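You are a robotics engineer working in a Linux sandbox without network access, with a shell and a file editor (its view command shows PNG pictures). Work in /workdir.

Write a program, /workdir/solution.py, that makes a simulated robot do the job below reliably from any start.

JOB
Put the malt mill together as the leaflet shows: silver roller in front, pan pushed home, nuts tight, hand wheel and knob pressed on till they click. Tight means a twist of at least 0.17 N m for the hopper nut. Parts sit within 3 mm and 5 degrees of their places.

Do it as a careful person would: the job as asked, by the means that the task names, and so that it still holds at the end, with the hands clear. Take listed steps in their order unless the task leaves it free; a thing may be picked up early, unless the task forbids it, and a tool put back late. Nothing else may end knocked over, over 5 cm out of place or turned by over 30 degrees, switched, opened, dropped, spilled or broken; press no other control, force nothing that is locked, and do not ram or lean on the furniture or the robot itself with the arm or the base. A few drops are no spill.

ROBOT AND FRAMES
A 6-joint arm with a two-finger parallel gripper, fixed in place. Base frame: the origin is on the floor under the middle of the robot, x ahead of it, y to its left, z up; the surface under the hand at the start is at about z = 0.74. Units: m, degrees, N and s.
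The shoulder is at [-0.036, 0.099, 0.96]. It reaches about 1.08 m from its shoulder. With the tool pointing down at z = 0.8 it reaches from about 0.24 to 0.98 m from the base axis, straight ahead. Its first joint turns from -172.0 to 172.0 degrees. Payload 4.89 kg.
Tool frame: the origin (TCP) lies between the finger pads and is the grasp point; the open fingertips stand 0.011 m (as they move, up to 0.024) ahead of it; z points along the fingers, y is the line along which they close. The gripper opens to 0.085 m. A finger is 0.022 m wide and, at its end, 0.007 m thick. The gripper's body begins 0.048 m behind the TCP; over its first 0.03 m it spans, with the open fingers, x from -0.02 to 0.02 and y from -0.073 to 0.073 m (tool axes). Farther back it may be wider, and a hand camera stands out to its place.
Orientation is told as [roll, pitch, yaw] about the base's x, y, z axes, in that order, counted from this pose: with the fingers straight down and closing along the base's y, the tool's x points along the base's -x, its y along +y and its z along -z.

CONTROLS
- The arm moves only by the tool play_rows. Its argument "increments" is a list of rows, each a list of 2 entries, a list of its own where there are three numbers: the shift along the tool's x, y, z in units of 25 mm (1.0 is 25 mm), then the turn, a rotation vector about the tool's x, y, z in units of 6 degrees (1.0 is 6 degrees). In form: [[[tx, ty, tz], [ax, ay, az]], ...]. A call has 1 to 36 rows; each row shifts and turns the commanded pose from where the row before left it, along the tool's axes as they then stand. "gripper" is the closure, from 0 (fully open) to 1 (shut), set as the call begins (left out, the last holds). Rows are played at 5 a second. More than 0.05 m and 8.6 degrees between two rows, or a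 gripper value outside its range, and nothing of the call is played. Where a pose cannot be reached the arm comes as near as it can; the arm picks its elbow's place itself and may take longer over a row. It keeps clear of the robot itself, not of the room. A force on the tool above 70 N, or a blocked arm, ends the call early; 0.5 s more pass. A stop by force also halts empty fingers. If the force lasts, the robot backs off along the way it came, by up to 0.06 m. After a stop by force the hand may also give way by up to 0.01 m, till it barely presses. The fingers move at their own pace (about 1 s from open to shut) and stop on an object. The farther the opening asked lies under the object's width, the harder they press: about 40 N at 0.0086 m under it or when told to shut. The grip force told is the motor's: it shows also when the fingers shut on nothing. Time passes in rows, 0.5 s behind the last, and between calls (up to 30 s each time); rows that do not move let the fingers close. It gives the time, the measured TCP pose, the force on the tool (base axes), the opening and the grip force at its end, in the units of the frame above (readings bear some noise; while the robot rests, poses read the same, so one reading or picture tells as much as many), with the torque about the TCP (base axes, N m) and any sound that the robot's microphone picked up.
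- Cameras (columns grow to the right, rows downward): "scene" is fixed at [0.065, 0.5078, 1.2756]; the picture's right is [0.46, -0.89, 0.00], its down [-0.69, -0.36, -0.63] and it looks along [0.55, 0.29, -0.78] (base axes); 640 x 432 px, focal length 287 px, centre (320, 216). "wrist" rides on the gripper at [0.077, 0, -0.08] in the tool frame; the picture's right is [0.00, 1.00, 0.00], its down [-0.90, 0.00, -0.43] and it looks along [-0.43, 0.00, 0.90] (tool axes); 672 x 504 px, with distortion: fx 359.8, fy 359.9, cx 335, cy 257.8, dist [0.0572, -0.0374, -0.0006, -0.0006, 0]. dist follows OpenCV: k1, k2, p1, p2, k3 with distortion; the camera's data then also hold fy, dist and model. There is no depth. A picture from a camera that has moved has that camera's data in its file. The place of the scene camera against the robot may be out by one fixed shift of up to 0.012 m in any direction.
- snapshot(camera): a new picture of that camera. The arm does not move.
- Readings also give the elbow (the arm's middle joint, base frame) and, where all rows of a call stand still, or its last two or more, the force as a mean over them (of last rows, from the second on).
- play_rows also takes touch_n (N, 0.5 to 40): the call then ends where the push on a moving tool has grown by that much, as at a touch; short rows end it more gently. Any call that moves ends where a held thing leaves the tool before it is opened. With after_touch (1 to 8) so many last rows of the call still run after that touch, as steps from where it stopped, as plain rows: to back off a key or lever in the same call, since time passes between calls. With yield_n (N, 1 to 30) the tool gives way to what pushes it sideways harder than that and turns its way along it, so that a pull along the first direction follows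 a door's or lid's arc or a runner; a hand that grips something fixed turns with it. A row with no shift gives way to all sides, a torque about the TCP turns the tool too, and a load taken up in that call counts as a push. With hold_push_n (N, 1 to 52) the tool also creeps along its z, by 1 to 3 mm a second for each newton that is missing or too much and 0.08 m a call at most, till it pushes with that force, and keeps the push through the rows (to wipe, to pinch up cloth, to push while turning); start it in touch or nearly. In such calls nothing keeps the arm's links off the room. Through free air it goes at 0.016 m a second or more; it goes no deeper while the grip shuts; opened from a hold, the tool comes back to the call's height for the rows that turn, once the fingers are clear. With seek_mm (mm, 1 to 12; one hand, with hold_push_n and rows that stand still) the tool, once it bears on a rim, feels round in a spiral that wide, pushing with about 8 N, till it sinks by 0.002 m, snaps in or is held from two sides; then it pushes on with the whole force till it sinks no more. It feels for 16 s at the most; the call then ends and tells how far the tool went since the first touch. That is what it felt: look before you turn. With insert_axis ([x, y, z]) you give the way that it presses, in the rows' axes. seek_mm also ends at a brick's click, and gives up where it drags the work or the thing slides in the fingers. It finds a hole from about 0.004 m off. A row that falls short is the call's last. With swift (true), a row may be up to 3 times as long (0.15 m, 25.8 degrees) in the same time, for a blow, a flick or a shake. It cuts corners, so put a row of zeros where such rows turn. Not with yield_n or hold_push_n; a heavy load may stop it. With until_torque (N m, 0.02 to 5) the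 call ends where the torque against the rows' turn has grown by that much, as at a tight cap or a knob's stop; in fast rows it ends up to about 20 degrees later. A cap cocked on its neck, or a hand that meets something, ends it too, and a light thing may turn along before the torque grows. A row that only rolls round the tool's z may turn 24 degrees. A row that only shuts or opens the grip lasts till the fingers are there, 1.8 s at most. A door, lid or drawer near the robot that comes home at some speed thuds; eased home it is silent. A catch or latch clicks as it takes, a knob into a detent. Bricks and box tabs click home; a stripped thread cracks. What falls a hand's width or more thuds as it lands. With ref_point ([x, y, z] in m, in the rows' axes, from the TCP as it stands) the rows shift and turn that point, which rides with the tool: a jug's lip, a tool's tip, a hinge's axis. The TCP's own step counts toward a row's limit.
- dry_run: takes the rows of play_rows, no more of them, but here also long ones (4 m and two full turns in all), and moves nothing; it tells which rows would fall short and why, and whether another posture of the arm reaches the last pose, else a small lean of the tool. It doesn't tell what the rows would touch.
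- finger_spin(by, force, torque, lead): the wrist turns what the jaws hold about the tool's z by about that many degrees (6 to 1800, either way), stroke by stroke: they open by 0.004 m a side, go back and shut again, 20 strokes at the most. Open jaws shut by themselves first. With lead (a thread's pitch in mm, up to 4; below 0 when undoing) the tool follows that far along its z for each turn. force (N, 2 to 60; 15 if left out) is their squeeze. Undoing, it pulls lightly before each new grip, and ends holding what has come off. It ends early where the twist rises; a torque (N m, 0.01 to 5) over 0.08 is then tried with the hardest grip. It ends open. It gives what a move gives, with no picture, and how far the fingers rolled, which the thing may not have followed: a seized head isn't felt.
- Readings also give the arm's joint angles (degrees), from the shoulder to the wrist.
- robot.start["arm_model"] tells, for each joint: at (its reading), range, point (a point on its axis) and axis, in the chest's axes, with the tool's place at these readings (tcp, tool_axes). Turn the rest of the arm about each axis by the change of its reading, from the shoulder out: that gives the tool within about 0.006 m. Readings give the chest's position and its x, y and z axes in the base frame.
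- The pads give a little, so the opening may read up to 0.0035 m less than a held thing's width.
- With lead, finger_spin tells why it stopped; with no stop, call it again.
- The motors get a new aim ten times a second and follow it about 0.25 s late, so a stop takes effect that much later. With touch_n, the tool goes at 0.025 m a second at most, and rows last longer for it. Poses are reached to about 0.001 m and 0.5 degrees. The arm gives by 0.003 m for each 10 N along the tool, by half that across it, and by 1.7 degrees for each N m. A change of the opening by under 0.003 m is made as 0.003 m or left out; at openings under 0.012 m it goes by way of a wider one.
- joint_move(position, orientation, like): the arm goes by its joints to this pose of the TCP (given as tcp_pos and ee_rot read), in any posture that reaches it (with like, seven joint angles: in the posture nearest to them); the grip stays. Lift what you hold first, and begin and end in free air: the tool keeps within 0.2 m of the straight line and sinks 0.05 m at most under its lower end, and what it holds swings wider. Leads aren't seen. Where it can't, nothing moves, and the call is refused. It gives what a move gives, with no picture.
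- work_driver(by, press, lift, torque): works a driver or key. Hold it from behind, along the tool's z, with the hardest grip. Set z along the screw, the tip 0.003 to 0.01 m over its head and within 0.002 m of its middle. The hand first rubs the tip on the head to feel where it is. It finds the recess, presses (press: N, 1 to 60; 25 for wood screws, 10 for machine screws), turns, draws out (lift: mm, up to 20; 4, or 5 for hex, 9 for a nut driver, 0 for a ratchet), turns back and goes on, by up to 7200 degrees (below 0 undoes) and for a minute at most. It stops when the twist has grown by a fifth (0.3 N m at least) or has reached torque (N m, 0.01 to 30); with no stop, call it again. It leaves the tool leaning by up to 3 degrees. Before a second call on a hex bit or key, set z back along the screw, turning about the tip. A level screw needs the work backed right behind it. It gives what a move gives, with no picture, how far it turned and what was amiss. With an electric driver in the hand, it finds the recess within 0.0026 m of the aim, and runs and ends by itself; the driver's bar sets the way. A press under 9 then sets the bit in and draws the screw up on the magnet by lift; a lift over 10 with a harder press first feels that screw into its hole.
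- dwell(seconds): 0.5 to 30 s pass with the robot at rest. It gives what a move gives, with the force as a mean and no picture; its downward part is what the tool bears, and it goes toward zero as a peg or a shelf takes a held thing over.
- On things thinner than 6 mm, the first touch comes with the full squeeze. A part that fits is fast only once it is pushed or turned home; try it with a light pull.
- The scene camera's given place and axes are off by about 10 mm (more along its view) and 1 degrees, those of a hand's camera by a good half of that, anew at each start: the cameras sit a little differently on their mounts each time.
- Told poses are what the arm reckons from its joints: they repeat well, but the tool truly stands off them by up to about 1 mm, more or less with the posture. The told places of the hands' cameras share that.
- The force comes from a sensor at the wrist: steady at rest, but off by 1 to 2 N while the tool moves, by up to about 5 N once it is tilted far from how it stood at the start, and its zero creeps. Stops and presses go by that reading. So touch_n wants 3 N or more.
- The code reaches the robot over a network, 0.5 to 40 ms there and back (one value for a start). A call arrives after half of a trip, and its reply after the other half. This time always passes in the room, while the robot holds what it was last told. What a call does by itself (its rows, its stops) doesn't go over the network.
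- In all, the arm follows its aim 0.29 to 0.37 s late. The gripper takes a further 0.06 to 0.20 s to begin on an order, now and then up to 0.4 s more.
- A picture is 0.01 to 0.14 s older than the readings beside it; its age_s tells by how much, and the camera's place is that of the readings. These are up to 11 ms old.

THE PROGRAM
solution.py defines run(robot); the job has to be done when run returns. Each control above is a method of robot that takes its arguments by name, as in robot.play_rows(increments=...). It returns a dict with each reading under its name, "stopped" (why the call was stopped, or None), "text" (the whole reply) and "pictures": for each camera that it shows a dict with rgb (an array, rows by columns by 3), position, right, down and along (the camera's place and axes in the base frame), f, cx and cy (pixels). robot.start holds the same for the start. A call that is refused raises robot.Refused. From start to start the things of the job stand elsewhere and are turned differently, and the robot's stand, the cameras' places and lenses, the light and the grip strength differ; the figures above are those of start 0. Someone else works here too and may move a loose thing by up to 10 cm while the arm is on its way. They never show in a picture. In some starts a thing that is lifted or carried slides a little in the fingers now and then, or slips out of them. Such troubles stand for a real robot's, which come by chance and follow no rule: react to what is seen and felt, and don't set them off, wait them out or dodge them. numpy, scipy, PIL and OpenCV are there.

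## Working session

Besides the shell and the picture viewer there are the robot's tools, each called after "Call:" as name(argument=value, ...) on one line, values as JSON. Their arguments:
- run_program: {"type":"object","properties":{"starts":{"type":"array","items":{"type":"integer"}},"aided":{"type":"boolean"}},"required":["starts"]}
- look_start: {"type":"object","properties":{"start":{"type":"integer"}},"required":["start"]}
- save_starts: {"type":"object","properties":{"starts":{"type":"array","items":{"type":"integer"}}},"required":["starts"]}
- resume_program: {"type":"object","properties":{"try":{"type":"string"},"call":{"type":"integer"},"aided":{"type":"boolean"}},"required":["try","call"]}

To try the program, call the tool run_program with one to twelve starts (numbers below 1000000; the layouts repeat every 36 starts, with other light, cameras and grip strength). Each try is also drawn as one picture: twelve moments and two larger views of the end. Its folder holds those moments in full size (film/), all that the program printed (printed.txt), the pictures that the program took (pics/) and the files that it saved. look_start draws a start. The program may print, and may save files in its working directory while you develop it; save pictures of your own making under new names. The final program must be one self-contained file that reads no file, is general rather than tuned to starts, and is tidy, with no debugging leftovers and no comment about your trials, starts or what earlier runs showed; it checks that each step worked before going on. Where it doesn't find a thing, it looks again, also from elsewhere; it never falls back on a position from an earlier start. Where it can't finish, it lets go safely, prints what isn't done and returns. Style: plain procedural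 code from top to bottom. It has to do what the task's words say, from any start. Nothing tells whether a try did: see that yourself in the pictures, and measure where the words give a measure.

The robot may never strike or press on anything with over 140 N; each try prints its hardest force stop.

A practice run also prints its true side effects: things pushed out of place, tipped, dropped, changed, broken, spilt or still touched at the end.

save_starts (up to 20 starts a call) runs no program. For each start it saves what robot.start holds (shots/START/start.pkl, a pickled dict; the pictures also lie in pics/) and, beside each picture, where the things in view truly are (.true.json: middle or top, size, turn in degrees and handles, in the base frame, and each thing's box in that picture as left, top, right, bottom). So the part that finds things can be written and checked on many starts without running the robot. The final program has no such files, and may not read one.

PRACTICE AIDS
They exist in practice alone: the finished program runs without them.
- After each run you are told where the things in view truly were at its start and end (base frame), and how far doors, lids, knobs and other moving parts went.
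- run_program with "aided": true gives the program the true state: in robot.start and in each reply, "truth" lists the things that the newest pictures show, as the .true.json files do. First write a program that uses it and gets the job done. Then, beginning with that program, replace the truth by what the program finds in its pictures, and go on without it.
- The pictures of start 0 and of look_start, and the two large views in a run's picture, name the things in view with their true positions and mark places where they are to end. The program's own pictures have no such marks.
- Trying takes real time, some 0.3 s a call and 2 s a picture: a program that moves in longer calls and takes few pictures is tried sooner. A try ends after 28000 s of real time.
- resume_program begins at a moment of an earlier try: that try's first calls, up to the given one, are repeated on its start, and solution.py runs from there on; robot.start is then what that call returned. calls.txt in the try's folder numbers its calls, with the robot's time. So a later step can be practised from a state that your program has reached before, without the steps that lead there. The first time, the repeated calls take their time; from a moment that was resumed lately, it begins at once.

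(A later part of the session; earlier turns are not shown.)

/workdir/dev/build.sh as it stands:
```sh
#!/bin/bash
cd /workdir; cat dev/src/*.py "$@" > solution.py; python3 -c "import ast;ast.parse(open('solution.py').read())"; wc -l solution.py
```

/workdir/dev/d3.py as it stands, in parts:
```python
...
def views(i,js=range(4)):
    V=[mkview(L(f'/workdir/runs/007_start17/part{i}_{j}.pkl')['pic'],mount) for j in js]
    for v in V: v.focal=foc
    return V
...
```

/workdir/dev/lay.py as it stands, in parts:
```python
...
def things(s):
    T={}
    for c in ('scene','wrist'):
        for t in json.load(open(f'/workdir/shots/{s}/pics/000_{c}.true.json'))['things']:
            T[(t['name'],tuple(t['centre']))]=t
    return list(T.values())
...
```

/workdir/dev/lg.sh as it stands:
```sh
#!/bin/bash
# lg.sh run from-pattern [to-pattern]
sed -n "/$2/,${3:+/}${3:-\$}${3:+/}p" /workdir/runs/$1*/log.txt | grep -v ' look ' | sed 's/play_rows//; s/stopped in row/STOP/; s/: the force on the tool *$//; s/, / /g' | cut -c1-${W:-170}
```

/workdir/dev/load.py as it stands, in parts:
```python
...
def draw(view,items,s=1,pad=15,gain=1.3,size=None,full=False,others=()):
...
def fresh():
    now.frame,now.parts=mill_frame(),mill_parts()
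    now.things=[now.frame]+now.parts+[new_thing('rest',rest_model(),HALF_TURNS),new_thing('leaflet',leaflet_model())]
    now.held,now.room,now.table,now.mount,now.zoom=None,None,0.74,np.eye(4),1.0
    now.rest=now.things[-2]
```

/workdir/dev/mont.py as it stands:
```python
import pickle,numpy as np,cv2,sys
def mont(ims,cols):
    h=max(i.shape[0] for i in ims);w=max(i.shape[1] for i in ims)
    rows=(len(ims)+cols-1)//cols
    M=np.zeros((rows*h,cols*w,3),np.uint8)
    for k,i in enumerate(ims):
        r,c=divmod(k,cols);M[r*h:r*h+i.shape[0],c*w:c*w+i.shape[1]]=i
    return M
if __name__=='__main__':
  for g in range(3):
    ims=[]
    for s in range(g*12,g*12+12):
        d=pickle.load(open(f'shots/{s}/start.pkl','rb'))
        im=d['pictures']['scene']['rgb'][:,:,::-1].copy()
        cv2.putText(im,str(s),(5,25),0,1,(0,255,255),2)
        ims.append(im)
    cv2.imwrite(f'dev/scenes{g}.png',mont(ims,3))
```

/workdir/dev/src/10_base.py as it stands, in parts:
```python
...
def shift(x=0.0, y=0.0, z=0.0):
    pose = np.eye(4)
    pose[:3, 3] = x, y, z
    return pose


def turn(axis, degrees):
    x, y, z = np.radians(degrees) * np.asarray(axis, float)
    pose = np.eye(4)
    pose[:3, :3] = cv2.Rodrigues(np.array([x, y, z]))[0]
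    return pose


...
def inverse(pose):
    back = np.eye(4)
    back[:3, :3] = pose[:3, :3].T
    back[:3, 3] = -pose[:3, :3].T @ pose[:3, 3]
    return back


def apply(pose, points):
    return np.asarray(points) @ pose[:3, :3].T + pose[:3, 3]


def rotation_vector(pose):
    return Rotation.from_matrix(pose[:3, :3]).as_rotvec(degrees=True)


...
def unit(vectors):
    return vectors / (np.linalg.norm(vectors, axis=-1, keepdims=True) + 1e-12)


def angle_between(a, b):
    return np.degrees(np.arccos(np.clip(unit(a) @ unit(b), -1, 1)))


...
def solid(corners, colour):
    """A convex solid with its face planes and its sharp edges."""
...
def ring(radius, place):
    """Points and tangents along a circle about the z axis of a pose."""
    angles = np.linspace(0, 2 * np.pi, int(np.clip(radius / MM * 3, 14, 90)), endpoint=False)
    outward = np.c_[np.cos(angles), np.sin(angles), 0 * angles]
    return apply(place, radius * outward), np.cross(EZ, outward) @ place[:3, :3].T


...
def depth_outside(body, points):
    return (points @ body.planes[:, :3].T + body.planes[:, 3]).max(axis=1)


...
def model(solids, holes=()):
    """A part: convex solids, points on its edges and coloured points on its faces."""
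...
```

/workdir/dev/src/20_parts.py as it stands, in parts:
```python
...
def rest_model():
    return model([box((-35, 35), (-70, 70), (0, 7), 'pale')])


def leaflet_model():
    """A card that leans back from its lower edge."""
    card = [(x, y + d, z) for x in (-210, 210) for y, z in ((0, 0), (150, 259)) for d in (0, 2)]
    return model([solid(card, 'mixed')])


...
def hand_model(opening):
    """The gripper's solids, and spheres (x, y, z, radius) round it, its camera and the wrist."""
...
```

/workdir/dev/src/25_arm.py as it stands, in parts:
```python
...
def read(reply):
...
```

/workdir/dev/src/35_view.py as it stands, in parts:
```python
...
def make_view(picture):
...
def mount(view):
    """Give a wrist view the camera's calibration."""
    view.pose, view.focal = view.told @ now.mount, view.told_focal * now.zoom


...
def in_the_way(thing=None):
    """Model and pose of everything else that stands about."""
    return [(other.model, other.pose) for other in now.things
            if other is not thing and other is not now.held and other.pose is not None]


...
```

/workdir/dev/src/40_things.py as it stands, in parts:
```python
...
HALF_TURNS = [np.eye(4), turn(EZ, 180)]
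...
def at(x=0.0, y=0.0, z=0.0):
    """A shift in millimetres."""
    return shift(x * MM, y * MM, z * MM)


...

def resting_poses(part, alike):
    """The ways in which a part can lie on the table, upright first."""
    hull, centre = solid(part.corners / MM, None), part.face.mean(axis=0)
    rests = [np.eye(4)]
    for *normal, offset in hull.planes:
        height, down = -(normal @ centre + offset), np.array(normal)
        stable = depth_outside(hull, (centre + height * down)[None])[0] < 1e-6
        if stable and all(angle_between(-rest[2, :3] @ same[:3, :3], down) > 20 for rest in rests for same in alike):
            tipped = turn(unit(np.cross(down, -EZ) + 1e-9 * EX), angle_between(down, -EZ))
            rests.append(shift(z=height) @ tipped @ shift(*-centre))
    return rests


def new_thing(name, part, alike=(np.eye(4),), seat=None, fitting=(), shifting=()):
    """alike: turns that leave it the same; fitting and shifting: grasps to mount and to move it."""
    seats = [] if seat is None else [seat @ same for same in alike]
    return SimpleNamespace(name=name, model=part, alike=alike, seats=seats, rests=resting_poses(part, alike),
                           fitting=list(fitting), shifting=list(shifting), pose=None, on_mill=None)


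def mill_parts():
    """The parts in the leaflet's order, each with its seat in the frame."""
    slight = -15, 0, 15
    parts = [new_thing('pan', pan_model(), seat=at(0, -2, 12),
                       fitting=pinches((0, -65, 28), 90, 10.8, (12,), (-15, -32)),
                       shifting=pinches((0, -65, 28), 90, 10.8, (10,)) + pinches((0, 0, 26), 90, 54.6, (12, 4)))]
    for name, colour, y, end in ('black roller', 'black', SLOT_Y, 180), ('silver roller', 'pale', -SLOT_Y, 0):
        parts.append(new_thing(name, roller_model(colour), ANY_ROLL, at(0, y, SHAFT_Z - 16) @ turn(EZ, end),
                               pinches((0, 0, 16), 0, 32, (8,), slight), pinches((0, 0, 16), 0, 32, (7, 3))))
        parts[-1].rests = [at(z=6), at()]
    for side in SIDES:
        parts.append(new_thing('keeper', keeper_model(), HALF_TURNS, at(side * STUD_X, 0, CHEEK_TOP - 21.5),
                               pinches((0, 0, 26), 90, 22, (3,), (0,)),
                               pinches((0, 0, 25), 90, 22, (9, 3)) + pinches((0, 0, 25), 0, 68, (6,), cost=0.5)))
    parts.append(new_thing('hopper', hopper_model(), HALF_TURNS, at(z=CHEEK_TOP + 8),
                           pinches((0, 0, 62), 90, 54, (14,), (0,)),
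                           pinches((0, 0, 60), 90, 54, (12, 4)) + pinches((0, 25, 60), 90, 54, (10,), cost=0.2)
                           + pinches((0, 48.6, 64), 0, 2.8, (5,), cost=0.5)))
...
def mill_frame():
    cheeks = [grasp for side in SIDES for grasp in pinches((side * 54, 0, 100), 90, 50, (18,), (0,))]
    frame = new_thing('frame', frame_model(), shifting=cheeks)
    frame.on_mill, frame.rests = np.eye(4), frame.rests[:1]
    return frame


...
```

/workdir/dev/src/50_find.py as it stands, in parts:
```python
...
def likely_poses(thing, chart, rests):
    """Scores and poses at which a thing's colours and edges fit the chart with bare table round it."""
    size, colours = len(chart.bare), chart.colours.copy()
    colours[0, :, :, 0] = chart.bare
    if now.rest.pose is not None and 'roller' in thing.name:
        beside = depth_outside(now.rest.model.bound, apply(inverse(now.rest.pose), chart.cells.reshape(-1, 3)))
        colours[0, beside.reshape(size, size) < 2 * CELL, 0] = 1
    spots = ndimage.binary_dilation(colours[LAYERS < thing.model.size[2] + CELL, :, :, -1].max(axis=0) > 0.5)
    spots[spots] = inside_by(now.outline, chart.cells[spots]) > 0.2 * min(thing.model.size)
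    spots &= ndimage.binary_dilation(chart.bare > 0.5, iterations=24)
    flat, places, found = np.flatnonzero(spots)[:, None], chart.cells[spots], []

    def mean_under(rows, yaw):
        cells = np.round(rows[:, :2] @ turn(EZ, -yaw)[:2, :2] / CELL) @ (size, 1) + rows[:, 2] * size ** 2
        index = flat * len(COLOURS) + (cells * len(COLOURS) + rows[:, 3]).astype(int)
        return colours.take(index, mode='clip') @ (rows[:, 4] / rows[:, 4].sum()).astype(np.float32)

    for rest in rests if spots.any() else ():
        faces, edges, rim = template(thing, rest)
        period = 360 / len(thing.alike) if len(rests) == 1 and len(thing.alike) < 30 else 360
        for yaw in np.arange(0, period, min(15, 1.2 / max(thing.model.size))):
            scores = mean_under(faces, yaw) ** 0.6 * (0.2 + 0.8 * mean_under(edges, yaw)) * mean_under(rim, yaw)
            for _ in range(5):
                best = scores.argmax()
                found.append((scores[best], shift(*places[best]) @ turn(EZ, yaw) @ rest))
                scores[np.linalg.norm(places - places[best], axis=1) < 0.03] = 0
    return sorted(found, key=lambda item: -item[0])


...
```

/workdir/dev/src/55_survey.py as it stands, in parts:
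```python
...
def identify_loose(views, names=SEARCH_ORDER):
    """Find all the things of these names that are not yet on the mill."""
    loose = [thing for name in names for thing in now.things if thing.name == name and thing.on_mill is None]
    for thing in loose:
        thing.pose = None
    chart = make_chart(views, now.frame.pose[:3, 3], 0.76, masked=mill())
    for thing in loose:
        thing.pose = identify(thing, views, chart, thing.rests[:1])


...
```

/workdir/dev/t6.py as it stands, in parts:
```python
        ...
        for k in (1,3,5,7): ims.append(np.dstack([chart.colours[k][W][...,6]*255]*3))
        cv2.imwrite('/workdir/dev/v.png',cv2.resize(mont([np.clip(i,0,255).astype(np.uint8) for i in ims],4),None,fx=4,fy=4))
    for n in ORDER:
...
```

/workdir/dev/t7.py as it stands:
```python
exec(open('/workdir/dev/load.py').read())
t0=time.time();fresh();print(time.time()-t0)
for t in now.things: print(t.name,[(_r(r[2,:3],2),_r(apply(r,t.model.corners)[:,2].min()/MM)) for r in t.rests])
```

```bash
cd /workdir && python3 - <<'E'
p='/workdir/dev/src/40_things.py';s=open(p).read()
a=s.index("def resting_poses");b=s.index("def new_thing")
s=s[:a]+'''def resting_poses(part, alike):
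    """The ways in which a part can lie on the table, upright first."""
    hull, centre = solid(part.corners / MM, None), part.face.mean(axis=0)
    rests = [np.eye(4)]
    for *down, offset in hull.planes:
        height = -(down @ centre + offset)
        tipped = turn(unit(np.cross(down, -EZ) + 1e-9 * EX), angle_between(np.array(down), -EZ))
        rest = shift(z=height) @ tipped @ shift(*-centre)
        stable = depth_outside(hull, apply(inverse(rest), ring(0.2 * height, np.eye(4))[0])).max() < 0.025 * height
        if stable and all(angle_between((old @ same)[2, :3], rest[2, :3]) > 25 for old in rests for same in alike):
            rests.append(rest)
    return rests


def upright(poses):
    return [pose for pose in poses if pose[2, 2] > 0.99]


'''+s[b:]
s=s.replace("parts[-1].rests = [at(z=6), at()]","parts[-1].rests = [at(), at(z=6)]")
open(p,'w').write(s)
p='/workdir/dev/src/55_survey.py';s=open(p).read()
s=s.replace("thing.rests[:1]","upright(thing.rests)")
open(p,'w').write(s)
p='/workdir/dev/src/50_find.py';s=open(p).read()
s=s.replace("period = 360 / len(thing.alike) if len(rests) == 1 and len(thing.alike) < 30 else 360","period = 360 / len(upright([same for same in thing.alike if same[2, 2] > 0.999])) if upright([rest]) else 360")
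s=s.replace("len(upright([same for same in thing.alike if same[2, 2] > 0.999]))","len(upright(thing.alike))")
open(p,'w').write(s)
p='/workdir/dev/src/40_things.py';s=open(p).read()
s=s.replace("pose[2, 2] > 0.99]","pose[2, 2] > 0.999]")
open(p,'w').write(s)
p='/workdir/dev/load.py';s=open(p).read()
s=s.replace("    now.rest=now.things[-2]\n","    now.rest=now.things[-2]; now.heard=''; now.outline=None\n")
open(p,'w').write(s)
E
cat > dev/dbg.py <<'E'


import pickle as _pk, time as _tm, re as _re
_log=open('log.txt','w',buffering=1); _vf=open('views.pkl','wb')
def LOG(*a): print('%6.1f'%now.reply['time_s'],*a,file=_log)
def _r(x,n=1): return np.round(np.asarray(x,float),n).tolist()
def _d(a,b):
    d=inverse(a)@b; return _r(np.r_[d[:3,3]/MM,rotation_vector(d)])
def _m(a,b,t):
    m=shift(*t.model.middle); return _d(a@m,b@m)
def _state():
    return dict(calls=now.robot.n,aim=now.aim,tool=now.tool,opening=now.opening,mount=now.mount,zoom=now.zoom,table=now.table,room=now.room,outline=now.outline,tint=now.tint,
        held=None if now.held is None else ([t is now.held for t in now.things].index(True),now.in_hand,now.grasp.pose,now.grasp.width),things=[(t.pose,t.on_mill) for t in now.things])
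class _Rob:
    def __init__(s,r): s.r=r; s.start=r.start; s.Refused=r.Refused; s.n=0
    def __getattr__(s,k):
        def f(**a):
            o=getattr(s.r,k)(**a); s.n+=1
            if k=='snapshot':
                p=o['pictures'][a['camera']]
                _pk.dump(dict(_state(),pic={x:y for x,y in p.items() if x!='rgb'},truth=o.get('truth')),_vf); _vf.flush()
                LOG('#%d'%s.n,'look')
            else:
                opts={x:y for x,y in a.items() if x!='increments'}
                extra={x:y for x,y in o.items() if x not in ('stopped','text','time_s','tcp_pos','ee_rot','force','torque','grip_width','finger_force','joint angles','elbow',"joints allow a turn about the tool's z of",'mean force','truth','pictures','chest position','chest axes') and not x.startswith('stopped')}
                if (opts and (set(opts)-{'gripper','until_torque'})) or o.get('stopped') or extra:
                    print('%6.1f'%o['time_s'],'#%d'%s.n,len(a.get('increments',[])),{x:(_r(y,2) if not isinstance(y,bool) else y) for x,y in opts.items()},'F',_r(o['force']),'w',round(o['grip_width']*1e3,1),_short(o.get('stopped')),extra or '',file=_log)
            return o
        return f
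_fit=fit
def fit(views,part,pose,spread,*a,**k):
    p,s=_fit(views,part,pose,spread,*a,**k)
    if spread is ON_TABLE:
        t=[t for t in now.things if t.model is part][0]; LOG('   fit',t.name,_m(pose,p,t),'%.2f'%s)
    return p,s
def _wrap(name):
    g=globals()[name]
    def f(*a,**k):
        LOG('>',name,*[x.name for x in a if hasattr(x,'name')],'#%d'%now.robot.n,'cpu %.0f'%_tm.process_time())
        if name in('mount_part','face_frame'): _pk.dump(_state(),open('state_%d.pkl'%now.robot.n,'wb'))
        return g(*a,**k)
    globals()[name]=f
for _n in 'take release set_down line_up mount_part face_frame search find_mill clear_hand shift_part seek withdraw'.split(): _wrap(_n)
_said=set()
def _short(t):
    if not t: return ''
    k=_re.sub(r'[-\d.]+','',t)
    if k in _said: return t[:18]+t[22:45]
    _said.add(k); return t
def _restore(robot,path):
    now.robot, now.heard, now.held, now.views = robot, '', None, []
    now.frame, now.parts, now.rest = mill_frame(), mill_parts(), new_thing('rest', rest_model(), HALF_TURNS)
    now.things = [now.frame] + now.parts + [now.rest, new_thing('leaflet', leaflet_model())]
    read(robot.start); d=_pk.load(open(path,'rb'))
    for k in 'aim mount zoom table room outline tint'.split(): setattr(now,k,d[k])
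    for t,(p,o) in zip(now.things,d['things']): t.pose,t.on_mill=p,o
    robot.n=d['calls']
_run=run
def run(robot):
    _run(_Rob(robot))
    LOG('END cpu %.0f'%_tm.process_time(),'#%d'%now.robot.n,'mount',_d(np.eye(4),now.mount),'%.4f %.4f'%(now.zoom,now.table))
E
python3 dev/t7.py | cut -c1-200; dev/build.sh dev/dbg.py; df -h /workdir | tail -1; du -sh runs; ls runs/024_start15 runs/024_start15/film | head -40
```

```text
0.38030457496643066
frame [([0.0, 0.0, 1.0], 3.0)]
pan [([0.0, 0.0, 1.0], 0.0), ([1.0, 0.0, 0.0], -0.0), ([0.0, 0.0, -1.0], -0.1), ([0.0, -1.0, 0.0], -0.0), ([-1.0, 0.0, 0.0], -0.0)]
black roller [([0.0, 0.0, 1.0], 0.0), ([0.0, 0.0, 1.0], 6.0)]
silver roller [([0.0, 0.0, 1.0], 0.0), ([0.0, 0.0, 1.0], 6.0)]
keeper [([0.0, 0.0, 1.0], 0.5), ([1.0, 0.0, 0.0], -0.0), ([0.0, 0.85, 0.52], -0.0), ([0.0, 0.0, -1.0], -0.1)]
keeper [([0.0, 0.0, 1.0], 0.5), ([1.0, 0.0, 0.0], -0.0), ([0.0, 0.85, 0.52], -0.0), ([0.0, 0.0, -1.0], -0.1)]
hopper [([0.0, 0.0, 1.0], 0.0), ([0.82, 0.0, -0.57], 0.0), ([0.0, 0.87, 0.49], -0.0), ([0.0, 0.0, -1.0], -0.2)]
nut [([0.0, 0.0, 1.0], 0.0), ([0.99, 0.13, 0.0], 0.0), ([0.0, 0.0, -1.0], -0.0)]
nut [([0.0, 0.0, 1.0], 0.0), ([0.99, 0.13, 0.0], 0.0), ([0.0, 0.0, -1.0], -0.0)]
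guard [([0.0, 0.0, 1.0], 0.0), ([0.78, 0.0, -0.62], 0.0), ([0.0, 0.43, -0.9], 0.0), ([0.0, 0.0, -1.0], -0.0)]
lid [([0.0, 0.0, 1.0], 0.0), ([0.65, 0.0, -0.76], 0.0), ([0.0, 0.0, -1.0], -0.0)]
knob [([0.0, 0.0, 1.0], 0.0), ([0.99, 0.13, 0.0], -0.0), ([0.0, 0.0, -1.0], -0.0)]
hand wheel [([0.0, 0.0, 1.0], 0.0), ([0.31, 0.04, -0.95], -0.0), ([0.23, 0.48, -0.85], 0.0), ([0.23, -0.48, -0.85], 0.0), ([-0.99, 0.13, -0.07], 0.0)]
rest [([0.0, 0.0, 1.0], 0.0), ([0.0, 0.0, -1.0], -0.2)]
leaflet [([0.0, 0.0, 1.0], 0.0), ([0.0, 0.87, -0.5], -0.0), ([0.0, -0.87, 0.5], -0.0)]
1784 solution.py
/dev/vda        252G  2.2G   79G   3% /
680M	runs
runs/024_start15:
calls.txt
film
film.png
log.txt
pics
printed.txt
solution.py
state_p10.pkl
state_p11.pkl
state_p8.pkl
state_p9.pkl
v000.pkl
v001.pkl
v002.pkl
v003.pkl
v004.pkl
v005.pkl
v006.pkl
v007.pkl
v008.pkl
v009.pkl
v010.pkl
v011.pkl
v012.pkl
v013.pkl
v014.pkl
v015.pkl
v016.pkl
v017.pkl
v018.pkl
v019.pkl
v020.pkl
v021.pkl

runs/024_start15/film:
00_560s.png
01_590s.png
02_590s.png
03_621s.png
```

Call:
run_program(starts=[15])

```text
start 15: the program ran to its end; ended at 276 s after 143 calls; force stops 0; side effects: none; picture: runs/025_start15/film.png
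truly, at the start (base frame, m): mill frame middle [0.454, 0.622, 0.808], turned -40.0 degrees; grist pan middle [0.24, 0.627, 0.761], turned -54.0 degrees; drive roller middle [0.603, 0.403, 0.762], turned -118.0 degrees; idle roller middle [0.621, 0.486, 0.762], turned -118.0 degrees; bearing keeper middle [0.385, 0.316, 0.755], turned -117.0 degrees; bearing keeper middle [0.299, 0.518, 0.755], turned 61.0 degrees; malt hopper middle [0.326, 0.776, 0.777], turned 148.0 degrees; finger guard middle [0.168, 0.724, 0.751], turned -160.0 degrees; hopper lid middle [-0.051, 0.805, 0.753], turned -121.0 degrees; hopper nut middle [0.256, 0.443, 0.752], turned 155.0 degrees; hopper nut middle [0.314, 0.377, 0.752], turned 78.0 degrees; hand wheel middle [0.554, 0.283, 0.76], turned -42.0 degrees; roller knob middle [0.117, 0.805, 0.753], turned 165.0 degrees
truly, at the end (base frame, m): mill frame middle [0.454, 0.622, 0.808], turned -40.0 degrees; grist pan middle [0.445, 0.611, 0.773], turned -40.0 degrees; drive roller middle [0.452, 0.603, 0.825], turned 50.0 degrees; idle roller middle [0.455, 0.643, 0.825], turned -130.0 degrees; bearing keeper middle [0.385, 0.316, 0.755], turned -117.0 degrees; bearing keeper middle [0.322, 0.56, 0.751], turned 91.0 degrees; malt hopper middle [0.326, 0.776, 0.777], turned 148.0 degrees; finger guard middle [0.168, 0.724, 0.751], turned -160.0 degrees; hopper lid middle [-0.051, 0.805, 0.753], turned -121.0 degrees; hopper nut middle [0.256, 0.443, 0.752], turned 155.0 degrees; hopper nut middle [0.314, 0.377, 0.752], turned 78.0 degrees; hand wheel middle [0.554, 0.283, 0.76], turned -42.0 degrees; roller knob middle [0.117, 0.805, 0.753], turned 165.0 degrees
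Trying again: the arm was stopped on its way: stopped in row 10: the held thing left the tool; the commanded pose is now the measured one.
Trying again: the hand cannot get at the keeper.
Trying again: the hand cannot get at the keeper.
Trying again: the hand cannot get at the keeper.
Trying again: the hand cannot get at the keeper.
Stopped: the hand cannot get at the keeper.
Not fitted: keeper, keeper, hopper, nut, nut, guard, lid, knob, hand wheel.
```

```bash
cd /workdir && W=150 dev/lg.sh 025 '' 2>/dev/null | head -5; grep -v ' look$' runs/025_start15/log.txt | sed 's/, / /g' | cut -c1-150 | head -120
```

```text
  23.4       frame [(0.47 0.72) (0.47 0.78) (0.47 0.78) (0.45 0.72) (0.43 0.25) (0.38 0.25) (0.38 0.3) (0.36 0.24)]
  23.4       odd frame [0.83 0.22]
  23.4        leaflet 0.78 1.00 [709.0 588.0 746.0] -44
  49.5       odd frame [0.87 0.21]
  49.5        leaflet 0.78 1.00 [709.0 587.0 744.0] -44
  49.5        pan 0.82 0.85 [251.0 635.0 740.0] -54
  49.5       odd pan [0.81 0.12]
  49.5        hand wheel 0.66 0.85 [555.0 282.0 739.0] -41
  49.5       odd hand wheel [0.85 0.06]
  49.5        guard 0.50 0.95 [168.0 724.0 740.0] 20
  49.5        lid 0.70 0.74 [-50.0 806.0 740.0] 59
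  49.5        rest 0.64 0.75 [612.0 444.0 739.0] 152
  49.5        hopper 0.53 0.76 [326.0 776.0 740.0] 148
  49.5        black roller 0.51 0.77 [633.0 481.0 743.0] 152
  49.5       odd black roller [0.65 0.12]
  49.5        silver roller 0.47 0.73 [594.0 408.0 744.0] -28
  49.5       odd silver roller [0.69 0.1]
  49.5        keeper 0.66 0.90 [299.0 517.0 740.0] 61
  49.5        keeper 0.62 0.91 [385.0 316.0 740.0] 63
  49.5        knob 0.55 0.87 [117.0 805.0 739.0] -1
  49.5        nut 0.61 0.84 [256.0 443.0 740.0] -5
  49.5        nut 0.59 0.82 [314.0 377.0 740.0] 0
  49.5 > face_frame frame #30 cpu 19
  49.5 > mount_part pan #30 cpu 19
  49.5 plan pan 0.24
  49.5 > take pan #30 cpu 19
  64.3    fit pan [-0.0 0.1 -0.0 0.0 0.0 0.0] 0.68
  68.9 #34 11 {'touch_n': 8.0} F [0.0 0.1 0.1] w 28.5  
  68.9    fit pan [0.7 0.8 0.0 -0.0 -0.0 -0.9] 0.66
  72.0    in hand [-0.1 0.2 0.6 0.0 0.0 0.0] 0.80 [-0.0 -0.1 1.6 0.9 0.3 -0.0] 0.77
  72.0 > line_up #38 cpu 20
  78.0    fit frame [-0.1 0.3 0.1 0.0 -0.0 -0.0] 0.82
  78.0    in hand [0.0 0.2 0.9 0.0 -0.0 -0.0] 0.73 [0.2 -1.3 2.3 0.1 -0.1 -0.1] 0.59
  86.2 #44 20 {'touch_n': 12.0} F [0.9 -0.5 -0.6] w 12.0  
  94.0 #45 36 {'touch_n': 8.0} F [0.4 0.4 0.5] w 12.0 stopped in row 36: the force on the tool changed by as much as was asked; the commanded pose now
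  95.8 #46 6 {'touch_n': 8.0} F [0.0 0.6 0.8] w 12.0 stopped in row 6: force on the tool chang 
  95.8 way [-0.5 11.6 0.0]
 100.0 #47 18 {'touch_n': 9.0} F [-0.2 -1.0 -0.1] w 12.0 stopped in row 18: force on the tool chan 
 101.6 #48 6 {'touch_n': 9.0} F [-0.2 -0.8 -0.7] w 12.0 stopped in row 5: force on the tool chang 
 101.6 way [-0.8 0.1 0.0]
 101.6 > release #48 cpu 20
 104.6    fit frame [-0.1 -0.1 -0.3 0.0 -0.0 0.1] 0.76
 104.6 seated pan [0.5 0.2 0.5 0.8 0.1 -0.1] 0.80
 104.6 > mount_part black roller #51 cpu 20
 104.6 plan black roller 0.19
 104.6 > take black roller #51 cpu 20
 112.7    fit black roller [0.8 0.7 0.0 0.0 -0.0 -0.1] 0.71
 116.9 #55 10 {'touch_n': 8.0} F [-0.3 -0.7 -0.3] w 50.0  
 116.9    fit black roller [0.1 -0.3 0.7 0.0 -0.0 -0.0] 0.69
 120.2    in hand [-0.0 -0.2 1.4 -0.0 -0.0 -0.0] 0.87 [-0.0 -0.2 1.4 -0.0 -0.2 -0.0] 0.87
 120.2 > line_up #59 cpu 21
 124.9    fit frame [-0.1 -0.1 0.3 -0.1 0.1 -0.0] 0.80
 124.9    in hand [-0.0 -0.4 1.7 0.0 -0.0 -0.0] 0.91 [-0.0 -0.4 1.7 0.0 -0.1 -0.0] 0.90
 137.3 #66 36 {'touch_n': 12.0} F [-0.1 0.2 -3.4] w 31.5  
 139.8 #67 9 {'touch_n': 12.0} F [0.1 -0.8 3.6] w 31.5  
 139.8 way [0.4 -0.3 -0.5]
 139.8 > release #67 cpu 21
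 144.1    fit frame [0.1 -0.2 0.3 -0.0 -0.0 -0.0] 0.82
 144.1 seated black roller [0.6 0.2 -0.0 0.0 -0.3 0.2] 0.78
 144.1 > mount_part silver roller #70 cpu 21
 144.1 plan silver roller 2.13
 144.1 > take silver roller #70 cpu 21
 149.3    fit silver roller [-0.1 0.3 0.0 0.0 -0.0 -0.1] 0.80
 154.6 #75 10 {'touch_n': 8.0} F [-0.1 0.4 0.4] w 50.0  
 154.6    fit silver roller [-0.1 -0.2 0.4 -0.0 -0.0 0.0] 0.86
 157.8    in hand [-0.2 -0.1 0.4 0.0 -0.0 -0.0] 0.87 [-0.2 -0.1 0.4 0.0 -0.1 0.0] 0.87
 157.8 > line_up #79 cpu 22
 165.4    fit frame [0.3 -0.7 -0.2 0.0 -0.1 -0.1] 0.84
 165.4    in hand [-0.1 -0.1 0.4 -0.0 -0.0 -0.0] 0.84 [-0.1 -0.1 0.4 0.0 -0.1 -0.0] 0.85
 176.7 #85 36 {'touch_n': 12.0} F [7.2 6.0 -2.9] w 31.5  
 179.2 #86 9 {'touch_n': 12.0} F [5.4 4.3 2.7] w 31.5  
 179.2 way [0.0 0.3 0.1]
 179.2 > release #86 cpu 22
 183.0    fit frame [-0.0 0.5 -0.3 0.0 -0.0 -0.0] 0.86
 183.0 seated silver roller [-0.4 0.2 0.5 0.0 0.0 -0.1] 0.96
 183.0 > mount_part keeper #89 cpu 22
 183.0 plan keeper 0.87
 183.0 > take keeper #89 cpu 22
 188.5    fit keeper [-0.0 0.1 0.0 -0.0 -0.0 0.0] 0.97
 195.1 #95 11 {'touch_n': 8.0} F [-0.3 0.3 0.0] w 40.8  
 195.1    fit keeper [0.2 0.0 0.3 -0.0 -0.0 0.0] 0.98
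 198.1    in hand [-0.1 0.6 0.8 -0.0 0.0 -0.0] 0.96 [-0.1 0.6 0.9 0.0 0.0 -0.0] 0.96
 198.1 > line_up #99 cpu 22
 200.8 #100 24 {} F [-1.2 -0.4 0.4] w 11.5 stopped in row 10: the held thing left the tool; the commanded pose is now the measured one {'heard': 'thud
 200.8 TROUBLE the arm was stopped on its way: stopped in row 10: the held thing left the tool; the commanded pose is now the measured one
 200.8 > clear_hand #100 cpu 22
 204.3 #101 8 {'touch_n': 12.0} F [-0.3 0.3 -0.4] w 11.5  
 204.3 > find_mill #101 cpu 22
 207.4    fit frame [0.0 0.5 -0.1 0.0 -0.0 0.1] 0.85
 207.4 > search keeper #103 cpu 22
 215.0        keeper 0.42 0.38 [324.0 562.0 740.0] 64
 215.0        keeper 0.36 0.39 [321.0 563.0 740.0] 95
 215.0        keeper 0.30 0.32 [314.0 563.0 740.0] 30
 215.0        keeper 0.27 0.30 [332.0 558.0 740.0] 118
 215.0        keeper 0.25 0.29 [295.0 570.0 740.0] 55
 215.0        keeper 0.24 0.30 [342.0 558.0 740.0] 142
 215.0        keeper 0.48 0.40 [325.0 566.0 769.0] -112
 215.0        keeper 0.47 0.86 [318.0 546.0 751.0] -166
 215.0 > mount_part keeper #109 cpu 23
 215.0 plan keeper None
 215.0 > shift_part keeper #109 cpu 24
 215.0 TROUBLE the hand cannot get at the keeper
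 215.0 > clear_hand #109 cpu 26
 215.0 > find_mill #109 cpu 26
 220.7    fit frame [-0.0 0.1 -0.1 0.0 -0.0 0.0] 0.85
 220.7 > search keeper #111 cpu 26
 228.3        keeper 0.41 0.54 [323.0 560.0 740.0] 72
 228.3        keeper 0.37 0.37 [321.0 567.0 740.0] 48
 228.3        keeper 0.34 0.34 [324.0 559.0 740.0] 106
 228.3        keeper 0.28 0.33 [313.0 562.0 740.0] 20
 228.3        keeper 0.26 0.31 [340.0 554.0 740.0] 142
 228.3        keeper 0.25 0.23 [294.0 577.0 740.0] 41
 228.3        keeper 0.49 0.43 [316.0 543.0 758.0] -162
 228.3        keeper 0.46 0.51 [308.0 547.0 758.0] 165
 228.3        keeper 0.46 0.89 [318.0 546.0 751.0] -142
 228.3 > mount_part keeper #117 cpu 27
 228.3 plan keeper None
 228.3 > shift_part keeper #117 cpu 27
 228.3 TROUBLE the hand cannot get at the keeper
 228.3 > clear_hand #117 cpu 29
```

```bash
cd /workdir && cat > dev/show.py <<'E'
# usage: show.py run call1 call2 ... [-n names] : draws believed models over views
exec(open('/workdir/dev/load.py').read())
import argparse
ap=argparse.ArgumentParser();ap.add_argument('run');ap.add_argument('k',nargs='+',type=int);ap.add_argument('-n',default='');ap.add_argument('-s',type=float,default=1);ap.add_argument('-c',type=int,default=2);ap.add_argument('--crop',default='');ap.add_argument('--raw',action='store_true');ap.add_argument('-g',type=float,default=1.2)
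a=ap.parse_args()
V=runviews(a.run);ims=[]
for k in a.k:
    v=getview(V,k)
    items=[(t.model,t.pose) for t in now.things if t.pose is not None and (not a.n or t.name in a.n.split(',')) and t is not now.held]
    if now.held: items.append((now.held.model,now.tool@now.in_hand))
    im=draw(v,[] if a.raw else items,s=a.s,full=True,others=in_the_way(),gain=a.g)
    if a.crop:
        x0,y0,x1,y1=[int(int(x)*a.s) for x in a.crop.split(',')];im=im[y0:y1,x0:x1].copy()
    cv2.putText(im,str(v.d['calls']),(5,20),0,.7,(0,255,255),2);ims.append(im)
cv2.imwrite('/workdir/dev/v.png',mont(ims,min(a.c,len(ims))))
E
cat >> dev/load.py <<'E'
def _d(a,b):
    d=inverse(a)@b; return _r(np.r_[d[:3,3]/MM,rotation_vector(d)])
def _m(a,b,t):
    m=shift(*t.model.middle); return _d(a@m,b@m)
def runviews(run):
    folder=sorted(glob.glob('/workdir/runs/%s*'%run))[0];V={}
    with open(folder+'/views.pkl','rb') as f:
        while True:
            try: d=pickle.load(f)
            except Exception: break
            d['folder']=folder;V[d['calls']]=d
    pics=sorted(glob.glob(folder+'/pics/*_wrist.png'),key=lambda p:int(p.split('/')[-1].split('_')[0]))[1:]
    for d,p in zip(list(V.values())[::-1],pics[::-1]): d['png']=p
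    fresh();return V
def setstate(d):
    for k in 'aim tool opening mount zoom table room outline tint'.split(): setattr(now,k,d[k])
    for t,(p,o) in zip(now.things,d['things']): t.pose,t.on_mill=p,o
    now.held=None
    if d['held']:
        now.held,now.in_hand=now.things[d['held'][0]],d['held'][1];now.grasp=SimpleNamespace(pose=d['held'][2],width=d['held'][3])
def getview(V,k,state=True):
    k=min(c for c in V if c>=k);d=V[k]
    if state: setstate(d)
    rgb=cv2.imread(d['png'])[:,:,::-1].copy();v=make_view(dict(d['pic'],rgb=rgb));v.rgb=rgb;v.d=d
    v.hand=[(hand_model(round(d['opening'])),d['tool'])]
    if d['held']: v.hand.append((now.things[d['held'][0]].model,d['tool']@d['held'][1]))
    mount(v);return v
E
ls runs/025_start15/pics | tail -4; grep ' look$' runs/025_start15/log.txt | tail -1; python3 dev/show.py 025 99 103 113 117 -s 0.9
```

```text
167_wrist.json
167_wrist.png
169_wrist.json
169_wrist.png
 268.9 #141 look
```

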